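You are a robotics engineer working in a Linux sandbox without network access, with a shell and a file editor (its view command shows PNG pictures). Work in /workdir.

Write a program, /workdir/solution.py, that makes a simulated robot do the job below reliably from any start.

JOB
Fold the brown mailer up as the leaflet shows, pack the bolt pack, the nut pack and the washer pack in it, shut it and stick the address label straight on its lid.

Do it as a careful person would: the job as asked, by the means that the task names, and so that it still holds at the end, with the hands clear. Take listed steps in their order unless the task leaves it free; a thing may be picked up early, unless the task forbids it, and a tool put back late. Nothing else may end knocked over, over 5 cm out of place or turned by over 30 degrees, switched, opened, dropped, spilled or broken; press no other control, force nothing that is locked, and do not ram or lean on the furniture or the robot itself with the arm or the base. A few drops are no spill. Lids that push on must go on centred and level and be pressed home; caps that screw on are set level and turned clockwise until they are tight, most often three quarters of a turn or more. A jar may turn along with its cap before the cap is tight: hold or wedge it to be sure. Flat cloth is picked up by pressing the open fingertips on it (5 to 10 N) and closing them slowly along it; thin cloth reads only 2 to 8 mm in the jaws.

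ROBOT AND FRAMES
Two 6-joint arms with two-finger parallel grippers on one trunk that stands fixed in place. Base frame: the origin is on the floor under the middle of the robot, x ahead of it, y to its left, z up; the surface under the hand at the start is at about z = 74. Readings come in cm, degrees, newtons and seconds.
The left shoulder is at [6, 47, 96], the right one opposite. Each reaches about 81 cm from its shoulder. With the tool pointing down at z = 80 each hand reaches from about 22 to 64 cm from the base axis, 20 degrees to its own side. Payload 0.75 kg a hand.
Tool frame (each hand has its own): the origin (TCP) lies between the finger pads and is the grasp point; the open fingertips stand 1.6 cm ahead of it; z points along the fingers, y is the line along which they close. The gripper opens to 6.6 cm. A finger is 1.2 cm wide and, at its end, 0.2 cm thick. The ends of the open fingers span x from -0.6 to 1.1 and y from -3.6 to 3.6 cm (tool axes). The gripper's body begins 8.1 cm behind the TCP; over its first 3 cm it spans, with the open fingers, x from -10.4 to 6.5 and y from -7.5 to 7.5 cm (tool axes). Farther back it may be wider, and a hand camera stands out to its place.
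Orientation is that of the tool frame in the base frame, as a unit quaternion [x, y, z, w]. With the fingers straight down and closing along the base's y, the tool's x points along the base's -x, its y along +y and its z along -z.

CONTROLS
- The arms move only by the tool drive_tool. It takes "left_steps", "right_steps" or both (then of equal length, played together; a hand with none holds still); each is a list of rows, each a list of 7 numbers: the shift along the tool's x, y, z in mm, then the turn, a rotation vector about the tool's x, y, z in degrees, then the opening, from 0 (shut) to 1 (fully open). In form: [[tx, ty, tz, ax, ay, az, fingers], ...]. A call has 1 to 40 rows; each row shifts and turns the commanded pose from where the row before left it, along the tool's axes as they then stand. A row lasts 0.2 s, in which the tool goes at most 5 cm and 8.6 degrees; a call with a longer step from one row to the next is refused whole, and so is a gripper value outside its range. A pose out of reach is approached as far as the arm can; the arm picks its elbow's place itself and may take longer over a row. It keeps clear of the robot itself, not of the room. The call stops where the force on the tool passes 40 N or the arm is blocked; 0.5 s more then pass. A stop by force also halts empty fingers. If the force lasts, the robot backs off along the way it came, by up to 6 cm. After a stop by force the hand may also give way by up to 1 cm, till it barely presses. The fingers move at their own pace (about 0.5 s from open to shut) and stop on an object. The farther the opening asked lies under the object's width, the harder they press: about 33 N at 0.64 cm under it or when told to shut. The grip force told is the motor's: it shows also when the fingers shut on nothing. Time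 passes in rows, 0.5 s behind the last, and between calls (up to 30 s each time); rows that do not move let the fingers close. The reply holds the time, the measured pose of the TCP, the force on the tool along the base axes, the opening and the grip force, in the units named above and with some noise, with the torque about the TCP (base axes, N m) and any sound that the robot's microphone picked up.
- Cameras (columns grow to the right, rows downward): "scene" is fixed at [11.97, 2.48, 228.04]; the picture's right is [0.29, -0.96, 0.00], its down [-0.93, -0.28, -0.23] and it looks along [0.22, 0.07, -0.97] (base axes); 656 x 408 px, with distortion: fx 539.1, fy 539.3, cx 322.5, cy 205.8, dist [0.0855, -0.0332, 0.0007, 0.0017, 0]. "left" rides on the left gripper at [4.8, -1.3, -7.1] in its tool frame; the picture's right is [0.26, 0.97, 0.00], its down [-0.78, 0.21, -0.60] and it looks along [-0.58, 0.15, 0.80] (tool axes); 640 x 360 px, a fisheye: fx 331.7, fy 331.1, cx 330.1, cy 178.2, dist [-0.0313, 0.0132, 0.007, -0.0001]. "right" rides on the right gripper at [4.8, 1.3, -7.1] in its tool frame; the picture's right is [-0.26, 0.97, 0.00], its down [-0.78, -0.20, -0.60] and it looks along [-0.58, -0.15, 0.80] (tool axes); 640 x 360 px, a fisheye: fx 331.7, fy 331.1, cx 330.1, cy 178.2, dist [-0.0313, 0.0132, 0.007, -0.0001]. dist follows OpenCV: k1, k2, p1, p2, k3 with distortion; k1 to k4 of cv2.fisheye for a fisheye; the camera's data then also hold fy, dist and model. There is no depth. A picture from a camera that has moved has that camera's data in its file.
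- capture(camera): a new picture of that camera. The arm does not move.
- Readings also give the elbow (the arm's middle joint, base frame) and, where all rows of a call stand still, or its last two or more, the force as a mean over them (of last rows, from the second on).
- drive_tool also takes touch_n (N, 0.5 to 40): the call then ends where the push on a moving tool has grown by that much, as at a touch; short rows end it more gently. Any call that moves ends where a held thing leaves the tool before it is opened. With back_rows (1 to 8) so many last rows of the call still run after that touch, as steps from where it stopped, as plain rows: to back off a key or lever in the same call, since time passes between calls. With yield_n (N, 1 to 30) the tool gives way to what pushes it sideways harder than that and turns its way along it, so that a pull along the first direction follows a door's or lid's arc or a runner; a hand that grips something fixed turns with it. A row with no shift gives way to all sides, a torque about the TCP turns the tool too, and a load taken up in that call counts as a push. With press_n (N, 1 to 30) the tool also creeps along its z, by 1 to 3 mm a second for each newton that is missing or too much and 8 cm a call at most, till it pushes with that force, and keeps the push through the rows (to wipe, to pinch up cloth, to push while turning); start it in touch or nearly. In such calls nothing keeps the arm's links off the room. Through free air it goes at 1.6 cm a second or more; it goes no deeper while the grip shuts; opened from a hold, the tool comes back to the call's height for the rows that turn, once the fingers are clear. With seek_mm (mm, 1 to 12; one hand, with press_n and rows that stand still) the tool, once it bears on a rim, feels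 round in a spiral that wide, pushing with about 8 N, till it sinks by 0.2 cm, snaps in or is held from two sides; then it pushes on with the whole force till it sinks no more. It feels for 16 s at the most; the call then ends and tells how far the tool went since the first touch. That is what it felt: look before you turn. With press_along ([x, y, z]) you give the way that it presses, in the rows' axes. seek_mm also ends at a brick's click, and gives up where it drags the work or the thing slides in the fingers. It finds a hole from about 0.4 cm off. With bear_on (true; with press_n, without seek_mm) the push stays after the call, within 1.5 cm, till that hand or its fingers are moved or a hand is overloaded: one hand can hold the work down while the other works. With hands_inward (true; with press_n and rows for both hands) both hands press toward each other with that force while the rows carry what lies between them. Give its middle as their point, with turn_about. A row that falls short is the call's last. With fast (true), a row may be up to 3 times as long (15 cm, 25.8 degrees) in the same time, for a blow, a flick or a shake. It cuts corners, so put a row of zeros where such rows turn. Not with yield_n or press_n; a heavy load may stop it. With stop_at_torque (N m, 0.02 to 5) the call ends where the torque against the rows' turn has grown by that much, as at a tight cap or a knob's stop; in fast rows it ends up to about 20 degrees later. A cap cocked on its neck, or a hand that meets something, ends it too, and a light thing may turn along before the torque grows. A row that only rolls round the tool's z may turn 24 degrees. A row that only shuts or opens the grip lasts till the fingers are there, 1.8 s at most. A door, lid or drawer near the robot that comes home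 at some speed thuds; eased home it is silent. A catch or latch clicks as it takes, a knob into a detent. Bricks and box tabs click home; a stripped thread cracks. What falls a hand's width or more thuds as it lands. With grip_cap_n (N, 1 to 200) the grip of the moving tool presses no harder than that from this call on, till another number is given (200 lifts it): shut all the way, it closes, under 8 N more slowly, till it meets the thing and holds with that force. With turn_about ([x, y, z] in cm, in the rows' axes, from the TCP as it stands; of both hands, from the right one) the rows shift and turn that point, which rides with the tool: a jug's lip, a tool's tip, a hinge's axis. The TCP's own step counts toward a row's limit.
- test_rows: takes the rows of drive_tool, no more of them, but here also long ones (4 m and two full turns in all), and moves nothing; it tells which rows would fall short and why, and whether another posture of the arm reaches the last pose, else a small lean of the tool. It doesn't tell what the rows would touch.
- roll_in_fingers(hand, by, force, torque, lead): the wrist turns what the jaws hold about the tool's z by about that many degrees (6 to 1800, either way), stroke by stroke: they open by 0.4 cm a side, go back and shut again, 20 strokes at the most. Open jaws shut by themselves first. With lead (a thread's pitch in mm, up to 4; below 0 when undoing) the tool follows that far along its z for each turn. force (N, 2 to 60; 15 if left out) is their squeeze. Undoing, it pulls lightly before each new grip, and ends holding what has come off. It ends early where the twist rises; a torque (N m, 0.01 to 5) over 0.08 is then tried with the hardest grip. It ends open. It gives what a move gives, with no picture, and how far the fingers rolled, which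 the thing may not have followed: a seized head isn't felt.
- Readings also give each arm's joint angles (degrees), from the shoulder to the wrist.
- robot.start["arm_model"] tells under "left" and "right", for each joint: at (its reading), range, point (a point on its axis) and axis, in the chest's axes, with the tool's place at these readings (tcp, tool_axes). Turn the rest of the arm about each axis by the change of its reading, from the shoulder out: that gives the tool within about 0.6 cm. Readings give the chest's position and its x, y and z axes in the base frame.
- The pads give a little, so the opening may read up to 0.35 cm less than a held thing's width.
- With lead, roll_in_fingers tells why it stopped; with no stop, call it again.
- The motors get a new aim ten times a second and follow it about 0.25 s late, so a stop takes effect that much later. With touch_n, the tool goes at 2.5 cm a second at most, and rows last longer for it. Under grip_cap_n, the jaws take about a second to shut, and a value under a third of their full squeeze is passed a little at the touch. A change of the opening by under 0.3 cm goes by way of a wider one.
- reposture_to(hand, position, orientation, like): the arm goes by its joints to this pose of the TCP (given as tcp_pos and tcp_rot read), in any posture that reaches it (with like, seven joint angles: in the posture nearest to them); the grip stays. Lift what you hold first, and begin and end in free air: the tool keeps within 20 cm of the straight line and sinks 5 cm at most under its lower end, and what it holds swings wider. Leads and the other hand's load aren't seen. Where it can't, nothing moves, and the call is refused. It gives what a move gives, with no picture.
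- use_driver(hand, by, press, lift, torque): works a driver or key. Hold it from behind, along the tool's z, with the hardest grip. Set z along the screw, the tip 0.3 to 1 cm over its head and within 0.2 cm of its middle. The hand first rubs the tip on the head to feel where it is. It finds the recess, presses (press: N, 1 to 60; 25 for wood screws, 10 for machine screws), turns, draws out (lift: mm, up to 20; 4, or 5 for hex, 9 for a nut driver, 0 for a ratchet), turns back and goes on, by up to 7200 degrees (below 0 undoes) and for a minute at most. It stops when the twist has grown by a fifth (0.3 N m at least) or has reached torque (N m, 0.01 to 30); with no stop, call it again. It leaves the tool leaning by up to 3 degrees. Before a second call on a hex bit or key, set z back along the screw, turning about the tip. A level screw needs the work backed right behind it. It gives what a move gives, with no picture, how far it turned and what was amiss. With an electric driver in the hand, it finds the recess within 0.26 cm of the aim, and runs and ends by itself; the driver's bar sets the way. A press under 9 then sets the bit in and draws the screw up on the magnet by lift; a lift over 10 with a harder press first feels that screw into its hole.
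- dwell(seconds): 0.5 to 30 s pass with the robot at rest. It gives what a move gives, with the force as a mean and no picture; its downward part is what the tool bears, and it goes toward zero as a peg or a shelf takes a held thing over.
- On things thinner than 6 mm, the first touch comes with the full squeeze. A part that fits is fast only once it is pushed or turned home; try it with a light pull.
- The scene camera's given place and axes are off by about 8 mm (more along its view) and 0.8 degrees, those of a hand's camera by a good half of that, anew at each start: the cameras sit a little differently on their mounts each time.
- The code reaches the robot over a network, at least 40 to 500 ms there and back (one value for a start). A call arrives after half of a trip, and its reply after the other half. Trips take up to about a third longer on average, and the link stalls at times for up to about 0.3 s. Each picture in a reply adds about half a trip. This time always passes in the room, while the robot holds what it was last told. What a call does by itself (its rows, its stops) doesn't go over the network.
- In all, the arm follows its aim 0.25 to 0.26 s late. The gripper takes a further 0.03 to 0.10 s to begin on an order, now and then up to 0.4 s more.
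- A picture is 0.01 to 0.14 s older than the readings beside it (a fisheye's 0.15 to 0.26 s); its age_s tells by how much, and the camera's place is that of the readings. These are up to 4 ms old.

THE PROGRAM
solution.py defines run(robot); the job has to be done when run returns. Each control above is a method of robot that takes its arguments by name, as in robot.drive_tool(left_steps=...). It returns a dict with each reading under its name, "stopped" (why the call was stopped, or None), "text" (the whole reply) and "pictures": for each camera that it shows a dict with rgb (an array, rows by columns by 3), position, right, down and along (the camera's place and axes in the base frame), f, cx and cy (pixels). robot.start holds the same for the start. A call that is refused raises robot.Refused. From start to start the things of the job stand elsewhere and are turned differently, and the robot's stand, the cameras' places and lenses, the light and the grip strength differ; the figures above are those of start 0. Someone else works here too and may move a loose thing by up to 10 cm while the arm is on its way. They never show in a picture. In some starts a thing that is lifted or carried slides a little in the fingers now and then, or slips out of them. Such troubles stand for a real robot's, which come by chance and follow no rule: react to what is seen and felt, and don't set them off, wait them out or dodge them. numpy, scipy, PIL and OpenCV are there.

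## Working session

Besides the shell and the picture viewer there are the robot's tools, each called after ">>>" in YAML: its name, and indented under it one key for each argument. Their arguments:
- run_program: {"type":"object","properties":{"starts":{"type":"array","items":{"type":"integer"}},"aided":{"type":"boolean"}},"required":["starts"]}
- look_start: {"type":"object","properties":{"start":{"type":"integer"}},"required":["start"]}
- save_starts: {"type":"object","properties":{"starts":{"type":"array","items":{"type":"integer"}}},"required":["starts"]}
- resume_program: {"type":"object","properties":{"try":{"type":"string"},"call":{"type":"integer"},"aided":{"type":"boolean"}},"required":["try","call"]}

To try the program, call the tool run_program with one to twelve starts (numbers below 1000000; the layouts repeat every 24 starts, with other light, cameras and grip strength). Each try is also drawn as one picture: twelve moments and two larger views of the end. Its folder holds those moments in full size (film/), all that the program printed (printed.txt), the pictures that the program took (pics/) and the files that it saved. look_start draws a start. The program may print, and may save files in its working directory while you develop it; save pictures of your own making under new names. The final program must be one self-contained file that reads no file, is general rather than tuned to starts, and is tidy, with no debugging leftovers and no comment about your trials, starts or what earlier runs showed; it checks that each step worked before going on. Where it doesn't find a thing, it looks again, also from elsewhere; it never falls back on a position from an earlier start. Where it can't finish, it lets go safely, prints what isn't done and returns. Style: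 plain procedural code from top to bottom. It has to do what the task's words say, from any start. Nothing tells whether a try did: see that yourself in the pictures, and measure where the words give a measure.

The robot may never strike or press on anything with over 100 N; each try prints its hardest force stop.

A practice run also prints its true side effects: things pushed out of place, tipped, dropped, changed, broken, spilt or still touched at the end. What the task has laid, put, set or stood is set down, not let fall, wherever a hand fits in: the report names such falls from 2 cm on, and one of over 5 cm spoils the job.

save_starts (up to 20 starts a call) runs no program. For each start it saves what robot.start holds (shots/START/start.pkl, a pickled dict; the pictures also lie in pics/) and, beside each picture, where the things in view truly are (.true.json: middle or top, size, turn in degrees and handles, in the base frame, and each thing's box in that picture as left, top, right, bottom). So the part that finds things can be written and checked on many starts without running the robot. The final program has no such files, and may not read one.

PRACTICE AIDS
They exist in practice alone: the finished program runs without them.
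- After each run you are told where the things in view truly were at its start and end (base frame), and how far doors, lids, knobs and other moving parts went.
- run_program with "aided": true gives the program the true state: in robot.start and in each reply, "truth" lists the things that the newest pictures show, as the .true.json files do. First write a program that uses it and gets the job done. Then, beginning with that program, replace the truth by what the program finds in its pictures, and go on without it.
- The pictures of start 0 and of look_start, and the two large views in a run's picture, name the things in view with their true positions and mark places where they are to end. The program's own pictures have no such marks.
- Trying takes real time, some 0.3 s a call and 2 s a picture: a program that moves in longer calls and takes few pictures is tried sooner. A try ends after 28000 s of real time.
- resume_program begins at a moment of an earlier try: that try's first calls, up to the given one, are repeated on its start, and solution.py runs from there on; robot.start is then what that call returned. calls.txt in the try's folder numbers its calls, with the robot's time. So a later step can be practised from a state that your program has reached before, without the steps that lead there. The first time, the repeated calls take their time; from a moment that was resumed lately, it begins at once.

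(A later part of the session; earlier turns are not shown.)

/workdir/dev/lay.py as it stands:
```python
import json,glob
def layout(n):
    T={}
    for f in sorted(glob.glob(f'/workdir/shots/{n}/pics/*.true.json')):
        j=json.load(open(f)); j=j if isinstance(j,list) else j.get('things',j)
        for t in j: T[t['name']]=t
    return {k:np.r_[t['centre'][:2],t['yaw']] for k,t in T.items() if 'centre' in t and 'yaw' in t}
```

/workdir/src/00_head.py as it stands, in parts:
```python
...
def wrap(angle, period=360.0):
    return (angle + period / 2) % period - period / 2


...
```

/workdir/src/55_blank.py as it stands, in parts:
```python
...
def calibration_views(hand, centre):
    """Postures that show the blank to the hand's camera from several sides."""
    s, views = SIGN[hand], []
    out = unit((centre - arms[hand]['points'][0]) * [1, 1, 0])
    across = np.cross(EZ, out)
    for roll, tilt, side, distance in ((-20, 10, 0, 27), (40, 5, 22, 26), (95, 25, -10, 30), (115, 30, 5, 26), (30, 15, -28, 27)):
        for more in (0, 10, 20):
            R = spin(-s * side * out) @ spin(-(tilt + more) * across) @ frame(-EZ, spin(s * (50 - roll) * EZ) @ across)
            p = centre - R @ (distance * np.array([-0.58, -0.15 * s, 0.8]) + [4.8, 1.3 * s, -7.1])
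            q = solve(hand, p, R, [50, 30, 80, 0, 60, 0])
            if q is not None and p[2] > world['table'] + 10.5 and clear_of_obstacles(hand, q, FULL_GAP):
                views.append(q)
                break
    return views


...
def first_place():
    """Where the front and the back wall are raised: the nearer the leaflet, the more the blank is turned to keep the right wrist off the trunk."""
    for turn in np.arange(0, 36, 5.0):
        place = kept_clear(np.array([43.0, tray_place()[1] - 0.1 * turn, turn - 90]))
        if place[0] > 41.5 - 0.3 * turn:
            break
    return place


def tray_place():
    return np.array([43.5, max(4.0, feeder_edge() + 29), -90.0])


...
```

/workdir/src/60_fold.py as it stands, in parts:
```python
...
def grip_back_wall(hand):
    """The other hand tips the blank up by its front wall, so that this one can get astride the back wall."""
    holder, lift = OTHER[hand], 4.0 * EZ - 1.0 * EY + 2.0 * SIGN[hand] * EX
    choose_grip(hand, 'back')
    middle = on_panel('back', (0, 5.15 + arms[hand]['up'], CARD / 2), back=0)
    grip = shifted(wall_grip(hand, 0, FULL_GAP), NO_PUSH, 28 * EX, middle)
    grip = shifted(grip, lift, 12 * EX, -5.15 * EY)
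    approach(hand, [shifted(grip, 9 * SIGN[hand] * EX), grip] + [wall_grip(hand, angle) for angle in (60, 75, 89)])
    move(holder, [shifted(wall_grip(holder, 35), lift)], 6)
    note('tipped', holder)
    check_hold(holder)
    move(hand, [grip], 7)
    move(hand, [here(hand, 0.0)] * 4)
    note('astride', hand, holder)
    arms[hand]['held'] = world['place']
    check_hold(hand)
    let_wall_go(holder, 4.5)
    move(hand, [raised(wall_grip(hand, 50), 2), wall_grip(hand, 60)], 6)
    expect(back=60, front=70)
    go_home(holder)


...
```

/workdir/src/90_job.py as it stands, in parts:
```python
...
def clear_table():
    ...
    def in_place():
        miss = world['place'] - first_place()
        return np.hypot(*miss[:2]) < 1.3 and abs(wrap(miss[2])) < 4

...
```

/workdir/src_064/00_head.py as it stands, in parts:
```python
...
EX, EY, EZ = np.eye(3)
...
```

```bash
cd /workdir && python3 - <<'E'
def sub(f,a,b,n=1):
    s=open(f).read(); assert a in s,(f,a); open(f,'w').write(s.replace(a,b) if n==0 else s.replace(a,b,n))
sub('src/60_fold.py',"4.0 * EZ - 1.0 * EY + 2.0","4.0 * EZ + 0.7 * EY + 2.0")
sub('src/55_blank.py',"for more in (0, 10, 20):","for more, farther in ((0, 0), (0, 3), (-10, 2), (10, 5), (-10, 6), (-20, 3), (20, 9)):")
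sub('src/55_blank.py',"(distance * np.array","((distance + farther) * np.array")
sub('src/55_blank.py',"world['table'] + 10.5","world['table'] + 10")
sub('src/55_blank.py',"np.array([43.0, tray_place()[1] - 0.1 * turn, turn - 90]))\n        if place[0] > 41.5 - 0.3 * turn:","np.array([41.5 - 0.2 * turn, 0.3 - 0.08 * turn, turn - 90]))\n        if place[0] > 41 - 0.27 * turn:")
sub('src/90_job.py',"< 1.3 and abs(wrap(miss[2])) < 4","< 1.0 and abs(wrap(miss[2])) < 3.5")
E
(python3 dev/dry.py 0 1 2 3 4 5 6 7 8 9 10 11 > /tmp/d1.txt 2>&1 & python3 dev/dry.py 12 13 14 15 16 17 18 19 20 21 22 23 > /tmp/d2.txt 2>&1; wait); cat /tmp/d1.txt /tmp/d2.txt | grep -v '^[a-z]' | uniq | cut -c1-150 | head -90
```

```text
START 0 leaflet 73 feeder -30 [ 46.  -15.7 -14. ] views [5, 5]
   drag bolt pack
   first place [ 41.5   0.3 -90. ] [ 43.5   4.  -90. ]
   stroke right 9 9
   SETBACK raise the back wall the left hand cannot reach [46.6 11.8 77.3]
   SETBACK roll the left wall in the left hand finds no way to [34.7 18.4 82.5]
   FAILED roll the left wall in GiveUp('roll the left wall in') 
   time 330 cpu 9
START 1 leaflet 67 feeder -25 [ 28.   -7.3 -96. ] views [5, 5]
   first place [ 41.14   0.3  -90.  ] [ 43.5   4.  -90. ]
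   stroke left 6 6
   SETBACK raise the back wall the left hand cannot reach [46.6 11.8 77.3]
   SETBACK roll the left wall in the left hand finds no way to [34.7 18.4 82.5]
   FAILED roll the left wall in GiveUp('roll the left wall in') 
   time 321 cpu 8
START 2 leaflet 62 feeder -36 [ 33.3 -13.9 -73. ] views [5, 5]
   first place [ 35.76  -1.7  -65.  ] [ 43.5   4.  -90. ]
   stroke right 6 6
   SETBACK raise the back wall the left hand cannot reach [46.6 11.8 77.3]
   SETBACK roll the left wall in the left hand finds no way to [34.7 18.4 82.5]
   FAILED roll the left wall in GiveUp('roll the left wall in') 
   time 322 cpu 9
START 3 leaflet 58 feeder -29 [ 29.3   0.1 -87. ] views [5, 5]
   first place [ 33.   -2.1 -60. ] [ 43.5   4.  -90. ]
   stroke left 5 5
   SETBACK turn the right back ear in the right hand finds no way to [ 52.4 -11.2  80.7]
   FAILED turn the right back ear in GiveUp('turn the right back ear in') 
   time 169 cpu 4
START 4 leaflet 73 feeder -30 [  43.3   -5.8 -162. ] views [5, 5]
   first place [ 41.5   0.3 -90. ] [ 43.5   4.  -90. ]
   stroke right 9 9
   SETBACK raise the back wall the left hand cannot reach [46.6 11.8 77.3]
   SETBACK roll the left wall in the left hand finds no way to [34.7 18.4 82.5]
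   FAILED roll the left wall in GiveUp('roll the left wall in') 
   time 320 cpu 8
START 5 leaflet 69 feeder -27 [44.5 -6.4 84. ] views [5, 5]
   first place [ 41.38   0.3  -90.  ] [ 43.5   4.  -90. ]
   stroke right 17 17
   SETBACK raise the back wall the left hand cannot reach [46.6 11.8 77.3]
   SETBACK roll the left wall in the left hand finds no way to [34.7 18.4 82.5]
   FAILED roll the left wall in GiveUp('roll the left wall in') 
   time 324 cpu 8
START 6 leaflet 60 feeder -28 [ 40.5  -0.7 156. ] views [5, 5]
   drag washer pack
   SETBACK lay the washer pack aside the left hand finds no way to [24.2 19.  82.6]
   drag washer pack
   SETBACK lay the washer pack aside the left hand finds no way to [24.2 19.  82.6]
   drag washer pack
   SETBACK lay the washer pack aside the left hand finds no way to [24.2 19.  82.6]
   drag washer pack
   SETBACK lay the washer pack aside the left hand finds no way to [24.2 19.  82.6]
   FAILED lay the washer pack aside GiveUp('lay the washer pack aside') 
   time 18 cpu 4
START 7 leaflet 69 feeder -31 [ 35.1  -9.9 -71. ] views [5, 5]
   SETBACK lay the nut pack aside the left hand cannot reach [59.1 43.5 85.7]
   FAILED lay the nut pack aside GiveUp('lay the nut pack aside') 
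   time 79 cpu 3
START 8 leaflet 74 feeder -33 [ 42.7 -12.   65. ] views [5, 5]
   drag bolt pack
   first place [ 41.5   0.3 -90. ] [ 43.5   4.  -90. ]
   stroke right 15 15
   SETBACK raise the back wall the left hand cannot reach [46.6 11.8 77.3]
   SETBACK roll the left wall in the left hand finds no way to [34.7 18.4 82.5]
   FAILED roll the left wall in GiveUp('roll the left wall in') 
   time 336 cpu 9
START 9 leaflet 62 feeder -22 [ 35.3  -9.4 -79. ] views [5, 5]
   first place [ 35.61  -1.67 -65.  ] [ 43.5    6.61 -90.  ]
   stroke right 5 5
   SETBACK raise the back wall the left hand cannot reach [46.6 14.4 77.3]
   SETBACK roll the left wall in the left hand finds no way to [34.7 21.  82.5]
   FAILED roll the left wall in GiveUp('roll the left wall in') 
   time 320 cpu 7
START 10 leaflet 67 feeder -28 [39.  -6.7 52. ] views [5, 5]
   first place [ 41.3   0.3 -90. ] [ 43.5   4.  -90. ]
   stroke right 14 14
   SETBACK raise the back wall the left hand cannot reach [46.6 11.8 77.3]
   SETBACK roll the left wall in the left hand finds no way to [34.7 18.4 82.5]
   FAILED roll the left wall in GiveUp('roll the left wall in') 
   time 307 cpu 6
START 11 leaflet 57 feeder -29 [ 30.1   2.2 -82. ] views [5, 5]
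   first place [ 33.26  -2.1  -60.  ] [ 43.5   4.  -90. ]
   stroke left 4 4
   SETBACK turn the right back ear in the right hand finds no way to [ 52.4 -11.2  80.7]
   FAILED turn the right back ear in GiveUp('turn the right back ear in') 
   time 168 cpu 4
START 12 leaflet 64 feeder -27 [37.8 -6.3 61. ] views [5, 5]
   first place [ 37.3  -0.9 -75. ] [ 43.5   4.  -90. ]
   stroke right 14 14
   SETBACK raise the back wall the left hand cannot reach [46.6 11.8 77.3]
   SETBACK roll the left wall in the left hand finds no way to [34.7 18.4 82.5]
```

```bash
cd /workdir; ls; wc -l src/*.py dev/*.py; cat src/00_head.py src/10_arm.py
```

```text
dev
mk.sh
pics
runs
shots
solution.py
src
src_064
start0
v
    95 src/00_head.py
   214 src/10_arm.py
    65 src/20_cam.py
   198 src/30_blank.py
   115 src/40_model.py
   154 src/50_travel.py
   120 src/55_blank.py
   295 src/60_fold.py
    85 src/65_packs.py
   111 src/70_lid.py
    80 src/75_label.py
   193 src/90_job.py
    23 dev/a1.py
    37 dev/a2.py
    28 dev/a3.py
    15 dev/a4.py
    46 dev/aided.py
    39 dev/cam.py
    56 dev/common.py
    60 dev/devlib.py
    60 dev/dry.py
    26 dev/e1.py
    40 dev/e10.py
    10 dev/e11.py
    11 dev/e12.py
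    11 dev/e13.py
     8 dev/e14.py
     7 dev/e15.py
     2 dev/e16.py
     8 dev/e17.py
     3 dev/e18.py
    15 dev/e19.py
    25 dev/e2.py
    13 dev/e20.py
     7 dev/e21.py
     8 dev/e22.py
     8 dev/e23.py
     7 dev/e24.py
     4 dev/e25.py
    16 dev/e26.py
    16 dev/e27.py
     6 dev/e28.py
    21 dev/e29.py
    29 dev/e3.py
    22 dev/e4.py
    36 dev/e5.py
    36 dev/e6.py
    31 dev/e7.py
    37 dev/e8.py
    39 dev/e9.py
    45 dev/flat.py
    15 dev/kin.py
     7 dev/lay.py
    69 dev/lib0.py
    15 dev/mont.py
    22 dev/off.py
   148 dev/old_70_lid_058.py
    33 dev/opt.py
    23 dev/t1.py
    12 dev/t2.py
    10 dev/tmp.py
    11 dev/tmp2.py
  3001 total
"""Fold the brown mailer, pack the three packs, shut it and label it.

Lengths are in cm and angles in degrees. The mailer's frame has its origin on the table under the middle
of the mailer's floor, X to the mailer's right, Y toward its lid and Z up.
"""
import re
from itertools import product

import cv2
import numpy as np
from scipy.ndimage import distance_transform_edt, map_coordinates
from scipy.spatial.transform import Rotation

HANDS = ('left', 'right')
SIGN = {'left': -1, 'right': 1}
OTHER = {'left': 'right', 'right': 'left'}
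JOINTS = [0, 1, 3, 4, 5, 6]
EX, EY, EZ = np.eye(3)
FULL_GAP = 6.6
TIP = 1.7                       # fingertips ahead of the TCP
TIP_X = 0.22                    # middle of a fingertip along the tool's x
FRICTION = np.array([0.14, 0.62, 0.34, 0.06, 0.04, 0.22])     # dead band of each joint
GIVE = np.array([1.0, 0.25, 0.22, 1.5, 0.5, 3.0])             # of each joint per N m of load
SAG = np.array([0.0, 0.17, 0.155, 1.2, 0.4, 0.0])             # of each joint per N m of the arm's weight
TRUNK = (np.array([-10.0, 0, 60]), np.eye(3), np.array([26.5, 60, 23.5]))      # middle, axes and half size

world = {}                      # the robot, its last reply and what is known of the things
arms = {}                       # for each hand: its model, its calibration and its commanded pose


class GiveUp(Exception):
    """The job cannot be finished."""


class Setback(Exception):
    """A move went wrong, and its step is to be tried again."""


class Moved(Exception):
    """A last look showed the thing elsewhere, and the step is to be planned anew."""


# ---------------------------------------------------------------- geometry

def unit(v):
    v = np.asarray(v, float)
    return v / np.linalg.norm(v)


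def spin(vector):
    """Rotation matrix of a rotation vector in degrees."""
    return cv2.Rodrigues(np.radians(np.asarray(vector, float)))[0]


def spin_of(matrix):
    return np.degrees(Rotation.from_matrix(matrix).as_rotvec())


def frame(z, y):
    """Axes with this z and with y as near as may be to the one given."""
    z = unit(z)
    y = unit(y - z * (np.asarray(y, float) @ z))
    return np.column_stack([np.cross(y, z), y, z])


def wrap(angle, period=360.0):
    return (angle + period / 2) % period - period / 2


def sind(angle):
    return np.sin(np.radians(angle))


def cosd(angle):
    return np.cos(np.radians(angle))


def robust_fit(misses, x, spread, scales, centre=None, weight=1.0):
    """Gauss-Newton on misses(x), discounting those beyond each scale in turn; x is held near centre by spread."""
    x = np.array(x, float)
    spread = np.asarray(spread, float)
    centre = x.copy() if centre is None else centre
    steps = np.minimum(0.05 * spread, 0.03)
    for scale in scales:
        now = misses(x)
        J = np.column_stack([(misses(x + step * unit_step) - now) / step for step, unit_step in zip(steps, np.eye(len(x)))])
        change = np.zeros(len(x))
        for _ in range(3):
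            weights = weight / scale ** 2 / (1 + ((now + J @ change) / scale) ** 2)
            normal = J.T @ (J * weights[:, None]) + np.diag(spread ** -2.0)
            change = -np.linalg.solve(normal, J.T @ (weights * now) + (x - centre) / spread ** 2)
        x += change
    return x


# ---------------------------------------------------------------- arms

def chain(hand, q):
    """Joint points, joint axes, TCP and tool axes at the joint angles q."""
    arm = arms[hand]
    turn, shift = np.eye(3), np.zeros(3)
    points, axes = [], []
    for point, axis, angle in zip(arm['points'], arm['axes'], q - arm['at']):
        points.append(turn @ point + shift)
        axes.append(turn @ axis)
        step = spin(axis * angle)
        shift = turn @ (point - step @ point) + shift
        turn = turn @ step
    return np.array(points), np.array(axes), turn @ arm['tcp'] + shift, turn @ arm['tool']


def solve(hand, p, R, q):
    """The joint angles near q that give this pose, or None."""
    q = np.array(q, float)
    for _ in range(60):
        points, axes, now_p, now_R = chain(hand, q)
        error = np.r_[p - now_p, 20 * np.radians(spin_of(R @ now_R.T))]
        if np.linalg.norm(error) < 0.003:
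            limits = arms[hand]['limits']
            read = q - arms[hand]['offsets']
            inside = np.all(read > limits[:, 0] + 2) and np.all(read < limits[:, 1] - 2)
            return q if inside and read[2] > 24 else None
        J = np.vstack([np.cross(axes, now_p - points).T, 20 * axes.T])
        step = np.degrees(np.linalg.solve(J.T @ J + 0.05 * np.eye(6), J.T @ error))
        q += step * min(1.0, 20 / (np.abs(step).max() + 1e-9))
    return None


def sag(hand, q):
    """How far each joint hangs past its command under the arm's own weight."""
    points, axes, p, R = chain(hand, q)
    masses = ((0.4 * points[1] + 0.6 * points[2], 0.8, 2), (0.5 * (points[2] + points[4]), 0.75, 3),
              (0.6 * points[4] + 0.4 * p - 1.2 * R[:, 0], 0.75, 6))
    torque = np.zeros(6)
    for centre, mass, count in masses:
        torque[:count] += np.sum(np.cross(centre - points[:count], -0.098 * mass * EZ) * axes[:count], axis=1)
    return SAG * torque


def read_joints(hand):
    """The joint readings, refined by the finer reading of the TCP."""
    reply = world['reply']
    q = np.array(reply[hand + '_joint angles'], float)[JOINTS]
    points, axes, p, _ = chain(hand, q)
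    J = np.radians(np.cross(axes, p - points).T)
    return q + J.T @ np.linalg.solve(J @ J.T + 0.01 * np.eye(3), np.array(reply[hand + '_tcp_pos']) - p)


def joints(hand):
    return read_joints(hand) + arms[hand]['offsets']


def tool_pose(hand):
    """Where the tool truly is."""
    return chain(hand, joints(hand))[2:]


def finger_gap(hand):
    return world['reply'][hand + '_finger_gap']


def set_up_arms(robot):
    world.clear()
    world.update(robot=robot, reply=robot.start, table=74.0, place=None, packs={}, obstacles={'trunk': TRUNK})
    chest = np.array(robot.start['chest position'], float)
    chest_axes = np.array(robot.start['chest axes'], float)
    for hand in HANDS:
        model = robot.start['arm_model'][hand]
        axes = np.array(model['axis'], float)[JOINTS] @ chest_axes
        arms[hand] = dict(points=np.array(model['point'], float)[JOINTS] @ chest_axes + chest,
                          axes=axes / np.linalg.norm(axes, axis=1, keepdims=True),
                          at=np.array(model['at'], float)[JOINTS], limits=np.array(model['range'], float)[JOINTS],
                          tcp=np.array(model['tcp'], float) @ chest_axes + chest,
                          tool=Rotation.from_matrix((np.array(model['tool_axes']) @ chest_axes).T).as_matrix(),
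                          offsets=np.zeros(6), mount=np.zeros(6), bias=np.zeros(6), lead=np.zeros(6), opening=1.0,
                          push=np.zeros(3), held=None)
        arms[hand]['aim'] = read_joints(hand)
    for hand in HANDS:
        reposture(hand, joints(hand))


def reposture(hand, q):
    """Swing the arm straight through its joints' angles to q."""
    arm = arms[hand]
    lead = np.clip(12 * (q - joints(hand)) * FRICTION, -FRICTION, FRICTION)
    arm.update(command=chain(hand, q - arm['offsets'] + lead - sag(hand, q))[2:], aim=q, bias=np.zeros(6), lead=lead, push=np.zeros(3))
    anchor([hand])


def anchor(hands):
    """Send the arms to the commanded poses that are on record, so that the record is exact."""
    hands = list(hands)
    for _ in range(8):
        hand = hands.pop(0)
        p, R = arms[hand]['command']
        like = np.insert(arms[hand]['aim'] - arms[hand]['offsets'], 2, 0.0)
        world['reply'] = world['robot'].reposture_to(hand=hand, position=p.tolist(), orientation=Rotation.from_matrix(R).as_quat().tolist(),
                                                     like=like.tolist())
        if 'left the tool' in (world['reply']['stopped'] or ''):
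            hands = [hand, OTHER[hand]]
        elif world['reply']['stopped'] or not hands:
            break
    take_stock()


def take_stock():
    """After a move that was cut short, guess the commanded poses from the readings."""
    reply = world['reply']
    short = [hand for hand in HANDS if reply['stopped'] or hand + ' hand out of reach' in reply['text']]
    for hand in short:
        q = read_joints(hand)
        arms[hand].update(command=chain(hand, q - sag(hand, q))[2:], aim=joints(hand), lead=np.zeros(6), bias=np.zeros(6),
                          push=np.zeros(3))
    if reply['stopped']:
        raise Setback(reply['stopped'])


def give(hand, q, push):
    """How far past q each joint must be sent for the fingertips to push with this force."""
    points, axes, p, R = chain(hand, q)
    return GIVE * (np.cross(axes, p + TIP * R[:, 2] - points) @ push) / 100


def rows_for(hand, route):
    """Rows that take the hand through these (true joint angles, opening, push), allowing for sag and friction,
    and the arm's record after each of them."""
    arm = arms[hand]
    rows, states = [], []
    for q, opening, push in route:
        change = q - arm['aim']
        arm['lead'] = np.clip(arm['lead'] + 12 * change * FRICTION, -FRICTION, FRICTION)
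        goal_p, goal_R = chain(hand, q - arm['offsets'] + arm['lead'] + arm['bias'] + give(hand, q, push) - sag(hand, q))[2:]
        p, R = arm['command']
        shift, turn = R.T @ (goal_p - p), spin_of(R.T @ goal_R)
        shift *= min(1.0, 4.9 / (np.linalg.norm(shift) + 1e-9))
        turn *= min(1.0, 8.4 / (np.linalg.norm(turn) + 1e-9))
        rows.append([*(10 * shift).tolist(), *turn.tolist(), float(np.clip(opening, 0, 1))])
        arm.update(command=(p + R @ shift, R @ spin(turn)), aim=q, opening=opening, push=push)
        states.append(dict(arm))
    return rows, states


def play(routes, **options):
    """Play a route for one hand or for both.

    Card that loses touch with a finger ends a call too; the route then goes on, and the caller checks the grip."""
    length = max(len(route) for route in routes.values())
    routes = {hand: route + route[-1:] * (length - len(route)) for hand, route in routes.items()}
    done = 0
    while done < length:
        played = {hand: rows_for(hand, route[done:done + 40]) for hand, route in routes.items()}
        world['reply'] = world['robot'].drive_tool(**{hand + '_steps': rows for hand, (rows, _) in played.items()}, **options)
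        lost = re.search(r'in row (\d+).*left the tool', world['reply']['text'])
        count = int(lost[1]) if lost else 40
        if lost:
            for hand, (_, states) in played.items():
                arms[hand].update(states[min(count, len(states)) - 1])
            anchor(HANDS)
        else:
            take_stock()
        done += count


def plan(hand, poses, speed=12.0, turn_speed=35.0, start=None):
    """A route along straight lines through the poses (TCP, axes, gap or None, push), at cm/s and degrees/s."""
    q, opening, push = start or standing(hand)
    route = []
    for goal_p, goal_R, gap, goal_push in poses:
        p, R = chain(hand, q)[2:]
        turn = spin_of(R.T @ goal_R)
        first_opening, goal_opening = opening, opening if gap is None else gap / FULL_GAP
        first_push = push
        count = int(np.ceil(max(np.linalg.norm(goal_p - p) / speed, np.linalg.norm(turn) / turn_speed,
                                np.linalg.norm(goal_push - push) / 20, 0.1) / 0.2 - 0.01))
        for k in np.arange(1, count + 1) / count:
            last, q = q, solve(hand, p + k * (goal_p - p), R @ spin(k * turn), q)
            if q is None or np.abs(q - last).max() > 45:
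                raise Setback('the %s hand cannot reach %s' % (hand, np.round(goal_p, 1)))
            opening, push = first_opening + k * (goal_opening - first_opening), first_push + k * (goal_push - first_push)
            route.append((q, opening, push))
    return route


def standing(hand):
    return arms[hand]['aim'], arms[hand]['opening'], arms[hand]['push']


def move(hand, poses, speed=12.0, turn_speed=35.0, **options):
    play({hand: plan(hand, poses, speed, turn_speed)}, **options)


def lag(hand):
    """How far the TCP lies from where it was sent."""
    return tool_pose(hand)[0] - chain(hand, arms[hand]['aim'])[2]


def settle(hand, tolerance=0.12, tries=3):
    """In free air, trim the command until the hand stands where it was sent."""
    arm = arms[hand]
    for _ in range(tries):
        if np.linalg.norm(lag(hand)) < tolerance:
            return
        error = arm['aim'] - joints(hand)
        lead = np.clip(arm['lead'] + 12 * error * FRICTION, -FRICTION, FRICTION)
        arm['bias'] = np.clip(arm['bias'] + np.where(lead * arm['lead'] > 0, 0.8, 0.4) * error, -2, 2)
        arm['lead'] = lead
        play({hand: [standing(hand)] * 2})
```

```bash
cd /workdir; cat src/20_cam.py src/30_blank.py src/40_model.py
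```

```text
# ---------------------------------------------------------------- cameras

def look(camera):
    """A new picture, with the arm's readings if the camera rides on a hand."""
    picture = dict(world['robot'].capture(camera=camera)['pictures'][camera], camera=camera)
    if camera in HANDS:
        picture['q'] = read_joints(camera)
    return picture


def camera_pose(picture, offsets=None, mount=None):
    """The camera's true place and axes."""
    p = np.array(picture['position'], float)
    R = Rotation.from_matrix(np.column_stack([picture['right'], picture['down'], picture['along']])).as_matrix()
    camera = picture['camera']
    if mount is None:
        mount = arms[camera]['mount'] if camera in HANDS else world.get('scene mount', np.zeros(6))
    p, R = p + R @ mount[:3], R @ spin(mount[3:])
    if camera in HANDS:
        offsets = arms[camera]['offsets'] if offsets is None else offsets
        read_p, read_R = chain(camera, picture['q'])[2:]
        true_p, true_R = chain(camera, picture['q'] + offsets)[2:]
        turn = true_R @ read_R.T
        p, R = true_p + turn @ (p - read_p), turn @ R
    return p, R


def to_pixels(picture, local):
    """Pixels of points given in the camera's axes."""
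    d = picture['dist']
    x, y, z = local[..., 0], local[..., 1], local[..., 2]
    if picture['model'] == 'fisheye':
        r = np.hypot(x, y) + 1e-9
        t = np.minimum(np.arctan2(r, z), 1.5)
        k = t * (1 + t ** 2 * (d[0] + t ** 2 * (d[1] + t ** 2 * (d[2] + t ** 2 * d[3])))) / r
        u, v = x * k, y * k
    else:
        x, y = x / np.maximum(z, 1.0), y / np.maximum(z, 1.0)
        r2 = np.minimum(x * x + y * y, 1.2)
        k = 1 + r2 * (d[0] + r2 * (d[1] + r2 * d[4]))
        u = x * k + 2 * d[2] * x * y + d[3] * (r2 + 2 * x * x)
        v = y * k + d[2] * (r2 + 2 * y * y) + 2 * d[3] * x * y
    return np.stack([u * picture['f'] + picture['cx'], v * picture['fy'] + picture['cy']], axis=-1)


def project(picture, points):
    p, R = camera_pose(picture)
    return to_pixels(picture, (np.asarray(points, float) - p) @ R)


def to_rays(picture, pixels):
    """Unit rays through pixels, in the camera's axes."""
    K = np.array([[picture['f'], 0, picture['cx']], [0, picture['fy'], picture['cy']], [0, 0, 1]])
    undistort = cv2.fisheye.undistortPoints if picture['model'] == 'fisheye' else cv2.undistortPoints
    flat = undistort(np.asarray(pixels, float).reshape(-1, 1, 2), K, np.array(picture['dist'], float)).reshape(-1, 2)
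    rays = np.c_[flat, np.ones(len(flat))]
    return rays / np.linalg.norm(rays, axis=1, keepdims=True)


def on_plane(pose, rays, height):
    """Where a camera's rays meet the level plane at this height."""
    along = rays @ pose[1].T
    return pose[0] + along * ((height - pose[0][2]) / np.minimum(along[:, 2], -0.05))[:, None]


# ---------------------------------------------------------------- the flat blank

CARD = 0.3
HALF_OUTLINE = [
    (0, -9.13), (0.5, -9.26), (0.87, -9.63), (1.02, -10.15), (8.25, -10.15), (8.25, -9.97), (10.5, -9.8), (12.92, -8.4),
    (12.92, -5.9), (12.55, -5.45), (12.55, -5.32), (13.58, -5.32), (13.58, -4.92), (19.05, -4.62), (19.05, -1.0),
    (19.32, -0.85), (19.32, 0.85), (19.05, 1.0), (19.05, 4.62), (13.58, 4.92), (13.58, 5.32), (12.55, 5.32),
    (12.55, 5.45), (12.92, 5.9), (12.92, 8.4), (10.5, 9.8), (8.25, 9.97), (8.25, 10.15), (7.6, 10.25), (8.2, 10.45),
    (8.9, 10.87), (9.7, 11.6), (10.6, 12.9), (11.25, 14.0), (11.6, 14.85), (11.6, 18.13), (7.5, 19.47), (7.5, 20.15),
    (7.07, 20.15), (7.07, 22.7), (6.85, 23.4), (6.4, 24.0), (5.8, 24.37), (5.1, 24.5), (0, 24.5)]
OUTLINE = np.array(HALF_OUTLINE + [(-x, y) for x, y in HALF_OUTLINE[-2:0:-1]])


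def outline_distances():
    """Signed distance from the blank's outline and its two slots, on a grid of 20 cells a cm."""
    inside = np.zeros((1400, 1400), np.uint8)
    slot = np.array([(7.72, -1.05), (8.1, -1.05), (8.1, 1.05), (7.72, 1.05)])
    for shape, value in ((OUTLINE, 1), (slot, 0), (-slot, 0)):
        cv2.fillPoly(inside, [np.round((shape + [35, 28]) * 320).astype(np.int32)], value, cv2.LINE_8, 4)
    return np.where(inside > 0, 1.0 - distance_transform_edt(inside), distance_transform_edt(1 - inside)) / 20


OUTLINE_DISTANCES = outline_distances()
FINGER_OUTLINE = np.array([(-0.82, 3.43, 0.2), (-0.28, 3.3, 1.7), (0.72, 3.33, 1.7), (0.99, 4.0, 0.2)])


def card_and_mat(picture):
    """Masks of the brown card and of the green mat, and the picture smoothed."""
    smooth = cv2.GaussianBlur(picture['rgb'].astype(np.float32), (0, 0), 0.8)
    r, g, b = np.moveaxis(smooth, 2, 0)
    total = r + g + b + 1
    card = ((r - g) / total > 0.035) & ((g - b) / total > 0.025) & (total > 150)
    mat = ((g - r) / total > 0.04) & (g > b) & (total > 100)
    return card, mat, smooth


def blank_only(picture, card, place):
    """Those patches of the card mask that lie mostly on a blank near this place."""
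    count, patches = cv2.connectedComponents(cv2.erode(card.astype(np.uint8), np.ones((3, 3), np.uint8)))
    y, x = np.nonzero(patches[::4, ::4])
    if not len(x):
        return card
    misses = outline_misses(camera_pose(picture), to_rays(picture, 4 * np.c_[x, y]), place, world['table'])
    which = patches[4 * y, 4 * x]
    size = np.bincount(which, minlength=count)
    keep = (np.bincount(which, misses < 1.0, minlength=count) > 0.6 * size) & (size > 0.15 * size.max())
    return cv2.dilate(keep[patches].astype(np.uint8), np.ones((3, 3), np.uint8)) > 0


def card_edge_rays(picture, place, most=500):
    """Rays through the pixels where the blank borders on the mat."""
    card, mat, smooth = card_and_mat(picture)
    card = blank_only(picture, card, place)
    redness = smooth[..., 0] - smooth[..., 1]
    gx, gy = cv2.Sobel(redness, cv2.CV_32F, 1, 0) / 8, cv2.Sobel(redness, cv2.CV_32F, 0, 1) / 8
    slope = np.hypot(gx, gy)
    y, x = np.nonzero(slope > 3)
    peak = slope[y, x]
    nx, ny = gx[y, x] / peak, gy[y, x] / peak
    before, after = (map_coordinates(slope, [y + s * ny, x + s * nx], order=1) for s in (-1, 1))
    good = (peak >= before) & (peak > after)
    for s, mask in ((3, card), (-3, mat)):
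        good &= map_coordinates(mask.astype(np.uint8), [y + s * ny, x + s * nx], order=0) > 0
    shift = 0.5 * (before - after) / np.minimum(before - 2 * peak + after, -1e-6)
    pixels = np.c_[x + shift * nx, y + shift * ny][good]
    if not len(pixels):
        return np.zeros((0, 3))
    return to_rays(picture, pixels[::1 + len(pixels) // most])


def outline_misses(pose, rays, place, table):
    """How far from the outline of a blank at place (x, y, yaw) each ray passes."""
    turn = spin(place[2] * EZ)
    misses = []
    for height in (table, table + CARD):
        local = (on_plane(pose, rays, height) - [place[0], place[1], 0]) @ turn
        misses.append(map_coordinates(OUTLINE_DISTANCES, [(local[:, 1] + 28) * 20, (local[:, 0] + 35) * 20],
                                      order=1, mode='nearest'))
    return np.minimum(*misses)


def from_above(picture, image, corner, size, cell, height):
    """An image of the picture's size as seen from above: rows run along the base's y, columns along its x."""
    x, y = np.meshgrid(corner[0] + cell * np.arange(size[0]), corner[1] + cell * np.arange(size[1]))
    pixels = project(picture, np.stack([x, y, np.full(x.shape, height)], axis=-1)).astype(np.float32)
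    return cv2.remap(image, pixels[..., 0], pixels[..., 1], cv2.INTER_LINEAR)


def search_blank(picture, yaws, near=None):
    """The place (x, y, yaw) at which the blank's shape best covers the card in the picture, and the area that fits."""
    card, mat, _ = card_and_mat(picture)
    corner, size, cell, half = np.array([-12.0, -62.0]), (210, 240), 0.5, 58
    if near is not None:
        card, corner, size = blank_only(picture, card, near), near[:2] - cell * (half + 14), (2 * half + 29, 2 * half + 29)
    votes = from_above(picture, card.astype(np.float32) - 1.5 * mat, corner, size, cell, world['table'] + CARD)
    best = (0.0, None)
    for yaw in yaws:
        shape = np.zeros((2 * half + 1, 2 * half + 1), np.uint8)
        cv2.fillPoly(shape, [np.round((OUTLINE @ spin(yaw * EZ)[:2, :2].T / cell + half) * 16).astype(np.int32)], 1, cv2.LINE_8, 4)
        rim = cv2.dilate(shape, np.ones((7, 7), np.uint8)) - shape
        score = cv2.matchTemplate(votes.astype(np.float32), shape.astype(np.float32) - 0.6 * rim.astype(np.float32), cv2.TM_CCORR)
        _, top, _, where = cv2.minMaxLoc(score)
        if top * cell ** 2 > best[0]:
            best = (top * cell ** 2, np.r_[corner + cell * (np.array(where) + half), yaw])
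    return best[1], best[0]


def camera_over_blank(picture, rays, near):
    """The camera's pose in the mailer's frame that explains the edges, and the share of them that fit."""
    place = search_blank(picture, near[2] + np.arange(-12, 13, 4), near)[0] if len(rays) > 60 else None
    if place is None:
        return None, 0.0
    p, R = camera_pose(picture)
    target = on_plane((p, R), rays, world['table']).mean(axis=0)

    def pose(x):
        return target + spin(x[3:]) @ (p - target) + x[:3], spin(x[3:]) @ R

    def misses(x):
        return outline_misses(pose(x), rays, place, world['table'])

    x = robust_fit(misses, np.zeros(6), [1, 1, 1, 4, 4, 4], [1, 1, 0.6, 0.6, 0.4, 0.3, 0.2, 0.1, 0.1, 0.07], weight=0.1)
    back = spin(-place[2] * EZ)
    return (back @ (pose(x)[0] - [place[0], place[1], 0]), back @ pose(x)[1]), np.mean(np.abs(misses(x)) < 0.15)


def finger_pixels(picture, points, mount):
    """Pixels of points, given in the tool's frame, in a picture of that hand's camera."""
    p, R = chain(picture['camera'], picture['q'])[2:]
    eye, axes = camera_pose(picture, np.zeros(6), mount)
    return to_pixels(picture, (np.asarray(points) @ R.T + p - eye) @ axes)


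def find_fingertips(pictures):
    """The middles of one hand's open fingertips in the tool's frame, and the pixels at which its camera shows them."""
    light = np.mean([cv2.GaussianBlur(np.minimum(picture['rgb'].mean(axis=2), 150).astype(np.float32), (0, 0), 1.0)
                     for picture in pictures], axis=0)
    slopes = cv2.Sobel(light, cv2.CV_32F, 1, 0), cv2.Sobel(light, cv2.CV_32F, 0, 1)
    tips, pixels = [], []
    for side in (-1, 1):
        corners = finger_pixels(pictures[0], FINGER_OUTLINE * [1, side, 1], np.zeros(6))
        line = np.concatenate([np.linspace(a, b, 14)[2:-2] for a, b in zip(corners, corners[1:])])
        along = np.repeat(np.diff(corners, axis=0), 10, axis=0)
        out = np.c_[along[:, 1], -along[:, 0]] / np.linalg.norm(along, axis=1, keepdims=True)
        out *= np.sign(out[15] @ (line[15] - corners.mean(axis=0)))
        best = np.zeros(2)
        for reach, step in ((45, 1.0), (1.5, 0.2)):
            grid = np.arange(-reach, reach + 0.01, step)
            shifts = best + np.stack(np.meshgrid(grid, grid), axis=-1).reshape(-1, 2)
            spots = line + shifts[:, None]
            score = sum(map_coordinates(slopes[k], [spots[..., 1], spots[..., 0]], order=1) * out[:, k] for k in (0, 1))
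            best = shifts[np.argmax(score.sum(axis=1))]
        tips.append([TIP_X, side * FULL_GAP / 2, TIP])
        pixels.append(finger_pixels(pictures[0], tips[-1], np.zeros(6)) + best)
    return np.array(tips), np.array(pixels)


def calibrate(pictures, place):
    """Fit the joints' offsets, the hand cameras' mounts and the blank's place to pictures of the flat blank.

    Returns the place and, for each picture, the share of its edges that fit."""
    rays = [card_edge_rays(picture, place, 300) for picture in pictures]
    seen = [camera_over_blank(picture, r, place) for picture, r in zip(pictures, rays)]
    used = [k for k, (_, share) in enumerate(seen) if share > 0.7]
    if not used:
        return place, np.zeros(len(pictures))
    spread = np.r_[np.tile([2, 0.8, 0.8, 4, 2, 4, 0.4, 0.4, 0.4, 0.4, 0.4, 0.4], 2), 50, 50, 50, 0.03]

    def pose(x, k):
        first = 12 * HANDS.index(pictures[k]['camera'])
        return camera_pose(pictures[k], x[first:first + 6], x[first + 6:first + 12])

    def pose_misses(x, k):
        (p, R), (seen_p, seen_R), turn = pose(x, k), seen[k][0], spin((place[2] + x[26]) * EZ)
        return np.r_[p - turn @ seen_p - [place[0] + x[24], place[1] + x[25], x[27]], 0.3 * spin_of(R @ (turn @ seen_R).T)]

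    def edge_misses(x, k):
        return outline_misses(pose(x, k), rays[k], place + x[24:27], world['table'] + x[27])

    def tip_misses(x):
        return np.concatenate([(finger_pixels(first, tips, x[12 * k + 6:12 * k + 12]) - pixels).ravel() / 30
                               for k, (first, tips, pixels) in enumerate(fingertips)])

    own = [[picture for picture in pictures if picture['camera'] == hand] for hand in HANDS]
    fingertips = [(some[0], *find_fingertips(some)) for some in own]
    x = robust_fit(lambda x: np.concatenate([pose_misses(x, k) for k in used] + [tip_misses(x)] * 2), np.zeros(28), spread,
                   [2, 0.6, 0.3, 0.15])
    x = robust_fit(lambda x: np.concatenate([edge_misses(x, k) for k in used] + [tip_misses(x)] * 100), x, spread,
                   [0.15, 0.1, 0.07], centre=np.zeros(28), weight=0.03)
    shares = np.array([np.mean(np.abs(edge_misses(x, k)) < 0.15) if k in used else 0.0 for k in range(len(pictures))])
    for k, hand in enumerate(HANDS):
        arm = arms[hand]
        arm['aim'] = arm['aim'] + x[12 * k:12 * k + 6] - arm['offsets']
        arm.update(offsets=x[12 * k:12 * k + 6], mount=x[12 * k + 6:12 * k + 12])
    world['table'] += x[27]
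    return place + x[24:27], shares


# ---------------------------------------------------------------- the mailer as hinged panels

def panel_table():
    """Each panel: its parent, a point on its crease, the crease's axis and its corners in the flat blank."""
    def both(half):
        return half + [(-x, y) for x, y in half[::-1]]

    table = {'floor': (None, (0, 0), (0, 0), both([(8.58, -5.15), (8.58, 5.15)])),
             'front': ('floor', (0, -5.15), (-1, 0), both([(8.25, -10.15), (8.25, -5.15)])),
             'back': ('floor', (0, 5.15), (1, 0), both([(8.25, 5.15), (8.25, 10.15)])),
             'lid': ('back', (0, 10.15), (1, 0), both([(7.5, 10.15), (7.5, 20.15)])),
             'flap': ('lid', (0, 20.15), (1, 0), both([(7.07, 20.15), (7.07, 22.7), (6.85, 23.4), (6.4, 24.0), (5.8, 24.37), (5.1, 24.5)]))}
    ear = [(8.25, 5.45), (12.55, 5.45), (12.92, 5.9), (12.92, 8.4), (10.5, 9.8), (8.25, 9.97)]
    wing = [(7.47, 10.25), (8.2, 10.45), (8.9, 10.87), (9.7, 11.6), (10.6, 12.9), (11.25, 14.0), (11.6, 14.85), (11.6, 18.13), (7.47, 19.47)]
    for side, s in (('left', -1), ('right', 1)):
        for name, parent, crease, corners in (
                (' front ear', 'front', 8.24, [(x, -y) for x, y in ear]), (' back ear', 'back', 8.24, ear), (' wing', 'lid', 7.47, wing),
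                (' outer', 'floor', 8.58, [(8.58, -5.32), (13.58, -5.32), (13.58, 5.32), (8.58, 5.32)]),
                (' top', side + ' outer', 13.58, [(13.58, -4.92), (14.26, -4.92), (14.26, 4.92), (13.58, 4.92)]),
                (' inner', side + ' top', 14.26, [(14.26, -4.88), (19.05, -4.62), (19.05, 4.62), (14.26, 4.88)])):
            table[side + name] = (parent, (s * crease, 0), (0, -s), [(s * x, y) for x, y in corners])
    panels = {}
    for name, (parent, point, axis, corners) in table.items():
        corners = np.array(corners, float)
        along = np.roll(corners, -1, axis=0) - corners
        out = np.c_[along[:, 1], -along[:, 0]] / np.linalg.norm(along, axis=1, keepdims=True)
        out *= np.sign(out[0] @ (corners[0] - corners.mean(axis=0)))
        panels[name] = dict(parent=parent, point=np.r_[point, CARD / 2], axis=np.r_[axis, 0.0], corners=corners, out=out,
                            reach=np.sum(out * corners, axis=1))
    return panels


PANELS = panel_table()
CREASES = list(PANELS)[1:]


def folded(angles):
    """For each panel, the turn and shift from the flat blank to the mailer's frame."""
    frames = {'floor': (np.eye(3), np.zeros(3))}
    for name in CREASES:
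        panel = PANELS[name]
        R, p = frames[panel['parent']]
        turn = spin(angles[name] * panel['axis'])
        frames[name] = (R @ turn, p + R @ (panel['point'] - turn @ panel['point']))
    return frames


def on_panel(name, point, **changes):
    """Where a point of the flat blank lies in the mailer's frame, with some creases at other angles."""
    R, p = folded({**world['angles'], **changes})[name]
    return R @ np.asarray(point, float) + p


def mailer_pose(place=None):
    place = world['place'] if place is None else place
    return spin(place[2] * EZ), np.array([place[0], place[1], world['table']])


def panel_distances(points, angles=None):
    """How far each point of the base frame lies from each panel."""
    R, p = mailer_pose()
    points = (points - p) @ R
    distances = {}
    for name, (R, p) in folded(angles or world['angles']).items():
        flat = (points - p) @ R
        beside = np.maximum(np.max(flat[:, :2] @ PANELS[name]['out'].T - PANELS[name]['reach'], axis=1), 0)
        distances[name] = np.hypot(beside, flat[:, 2] - CARD / 2) - CARD / 2
    return distances


# ---------------------------------------------------------------- room for the arms

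FINGER_BALLS = np.array([(x, (inner + outer) / 2, z, (outer - inner) / 2) for z, low, high, inner, outer in (
    (1.5, -0.15, 0.6, 0.0, 0.3), (0.9, -0.3, 0.6, 0.05, 0.55), (0.1, -0.45, 0.6, 0.1, 0.85), (-0.9, -0.7, 0.65, 0.2, 1.3),
    (-2.1, -0.95, 0.7, 0.3, 1.75), (-3.7, -1.4, 0.8, 0.45, 2.3), (-5.3, -1.65, 1.45, 0.6, 2.5), (-6.8, -0.9, 0.9, 0.6, 2.5))
    for x in (low, (low + high) / 2, high)])
BODY_BALLS = np.array([(x, y, -8.7, 1.4) for x in (-0.7, 0.7) for y in np.linspace(-6.1, 6.1, 8)]
                      + [(x, y, -10.7, 2.5) for x in (-1.4, 0.3) for y in (-1.2, 1.2)]
                      + [(-5.5, 0, -11.5, 2.5), (-8.1, 0, -11.5, 2.5), (0, 0, -15, 3.8), (0, 0, -18, 4), (0, 0, -21, 4)])
TIP_BALLS = np.r_[0:12, len(FINGER_BALLS):len(FINGER_BALLS) + 12]


def arm_balls(hand, q, gap):
    """Balls that fill the fingers, the gripper and the forearm: their middles and radii."""
    points, _, p, R = chain(hand, q)
    finger = FINGER_BALLS + [0, gap / 2, 0, 0]
    balls = np.vstack([finger, finger * [1, -1, 1, 1], BODY_BALLS, [(5.2, 1.3 * SIGN[hand], -8.4, 1.7), (3.2, 0, -9.5, 1.5)]])
    forearm = np.linspace(points[4], points[2], 8)[1:]
    return np.vstack([balls[:, :3] @ R.T + p, forearm]), np.r_[balls[:, 3], np.full(len(forearm), 3.8)]


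def obstacle_distances(points):
    return {name: np.linalg.norm(np.maximum(np.abs((points - middle) @ axes) - half, 0), axis=1)
            for name, (middle, axes, half) in world['obstacles'].items()}


def clear_of_obstacles(hand, q, gap):
    centres, radii = arm_balls(hand, q, gap)
    return all(np.min(values - radii) > (2.7 if name == 'trunk' else 0.3) for name, values in obstacle_distances(centres).items())


def room(hand, q, gap, tips=True, angles=None, other=None):
    """The least distance of an arm from the things round it, and which thing that is."""
    centres, radii = arm_balls(hand, q, gap)
    other_centres, other_radii = arm_balls(OTHER[hand], *(other or (arms[OTHER[hand]]['aim'], arms[OTHER[hand]]['opening'] * FULL_GAP)))
    distances = {} if world['place'] is None else panel_distances(centres, angles)
    distances['table'] = centres[:, 2] - world['table']
    distances.update(obstacle_distances(centres))
    if not tips:
        for values in distances.values():
            values[TIP_BALLS] = 99
    distances['other arm'] = np.min(np.linalg.norm(centres[:, None] - other_centres, axis=2) - other_radii, axis=1)
    return min((np.min(values - radii), name) for name, values in distances.items())
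```

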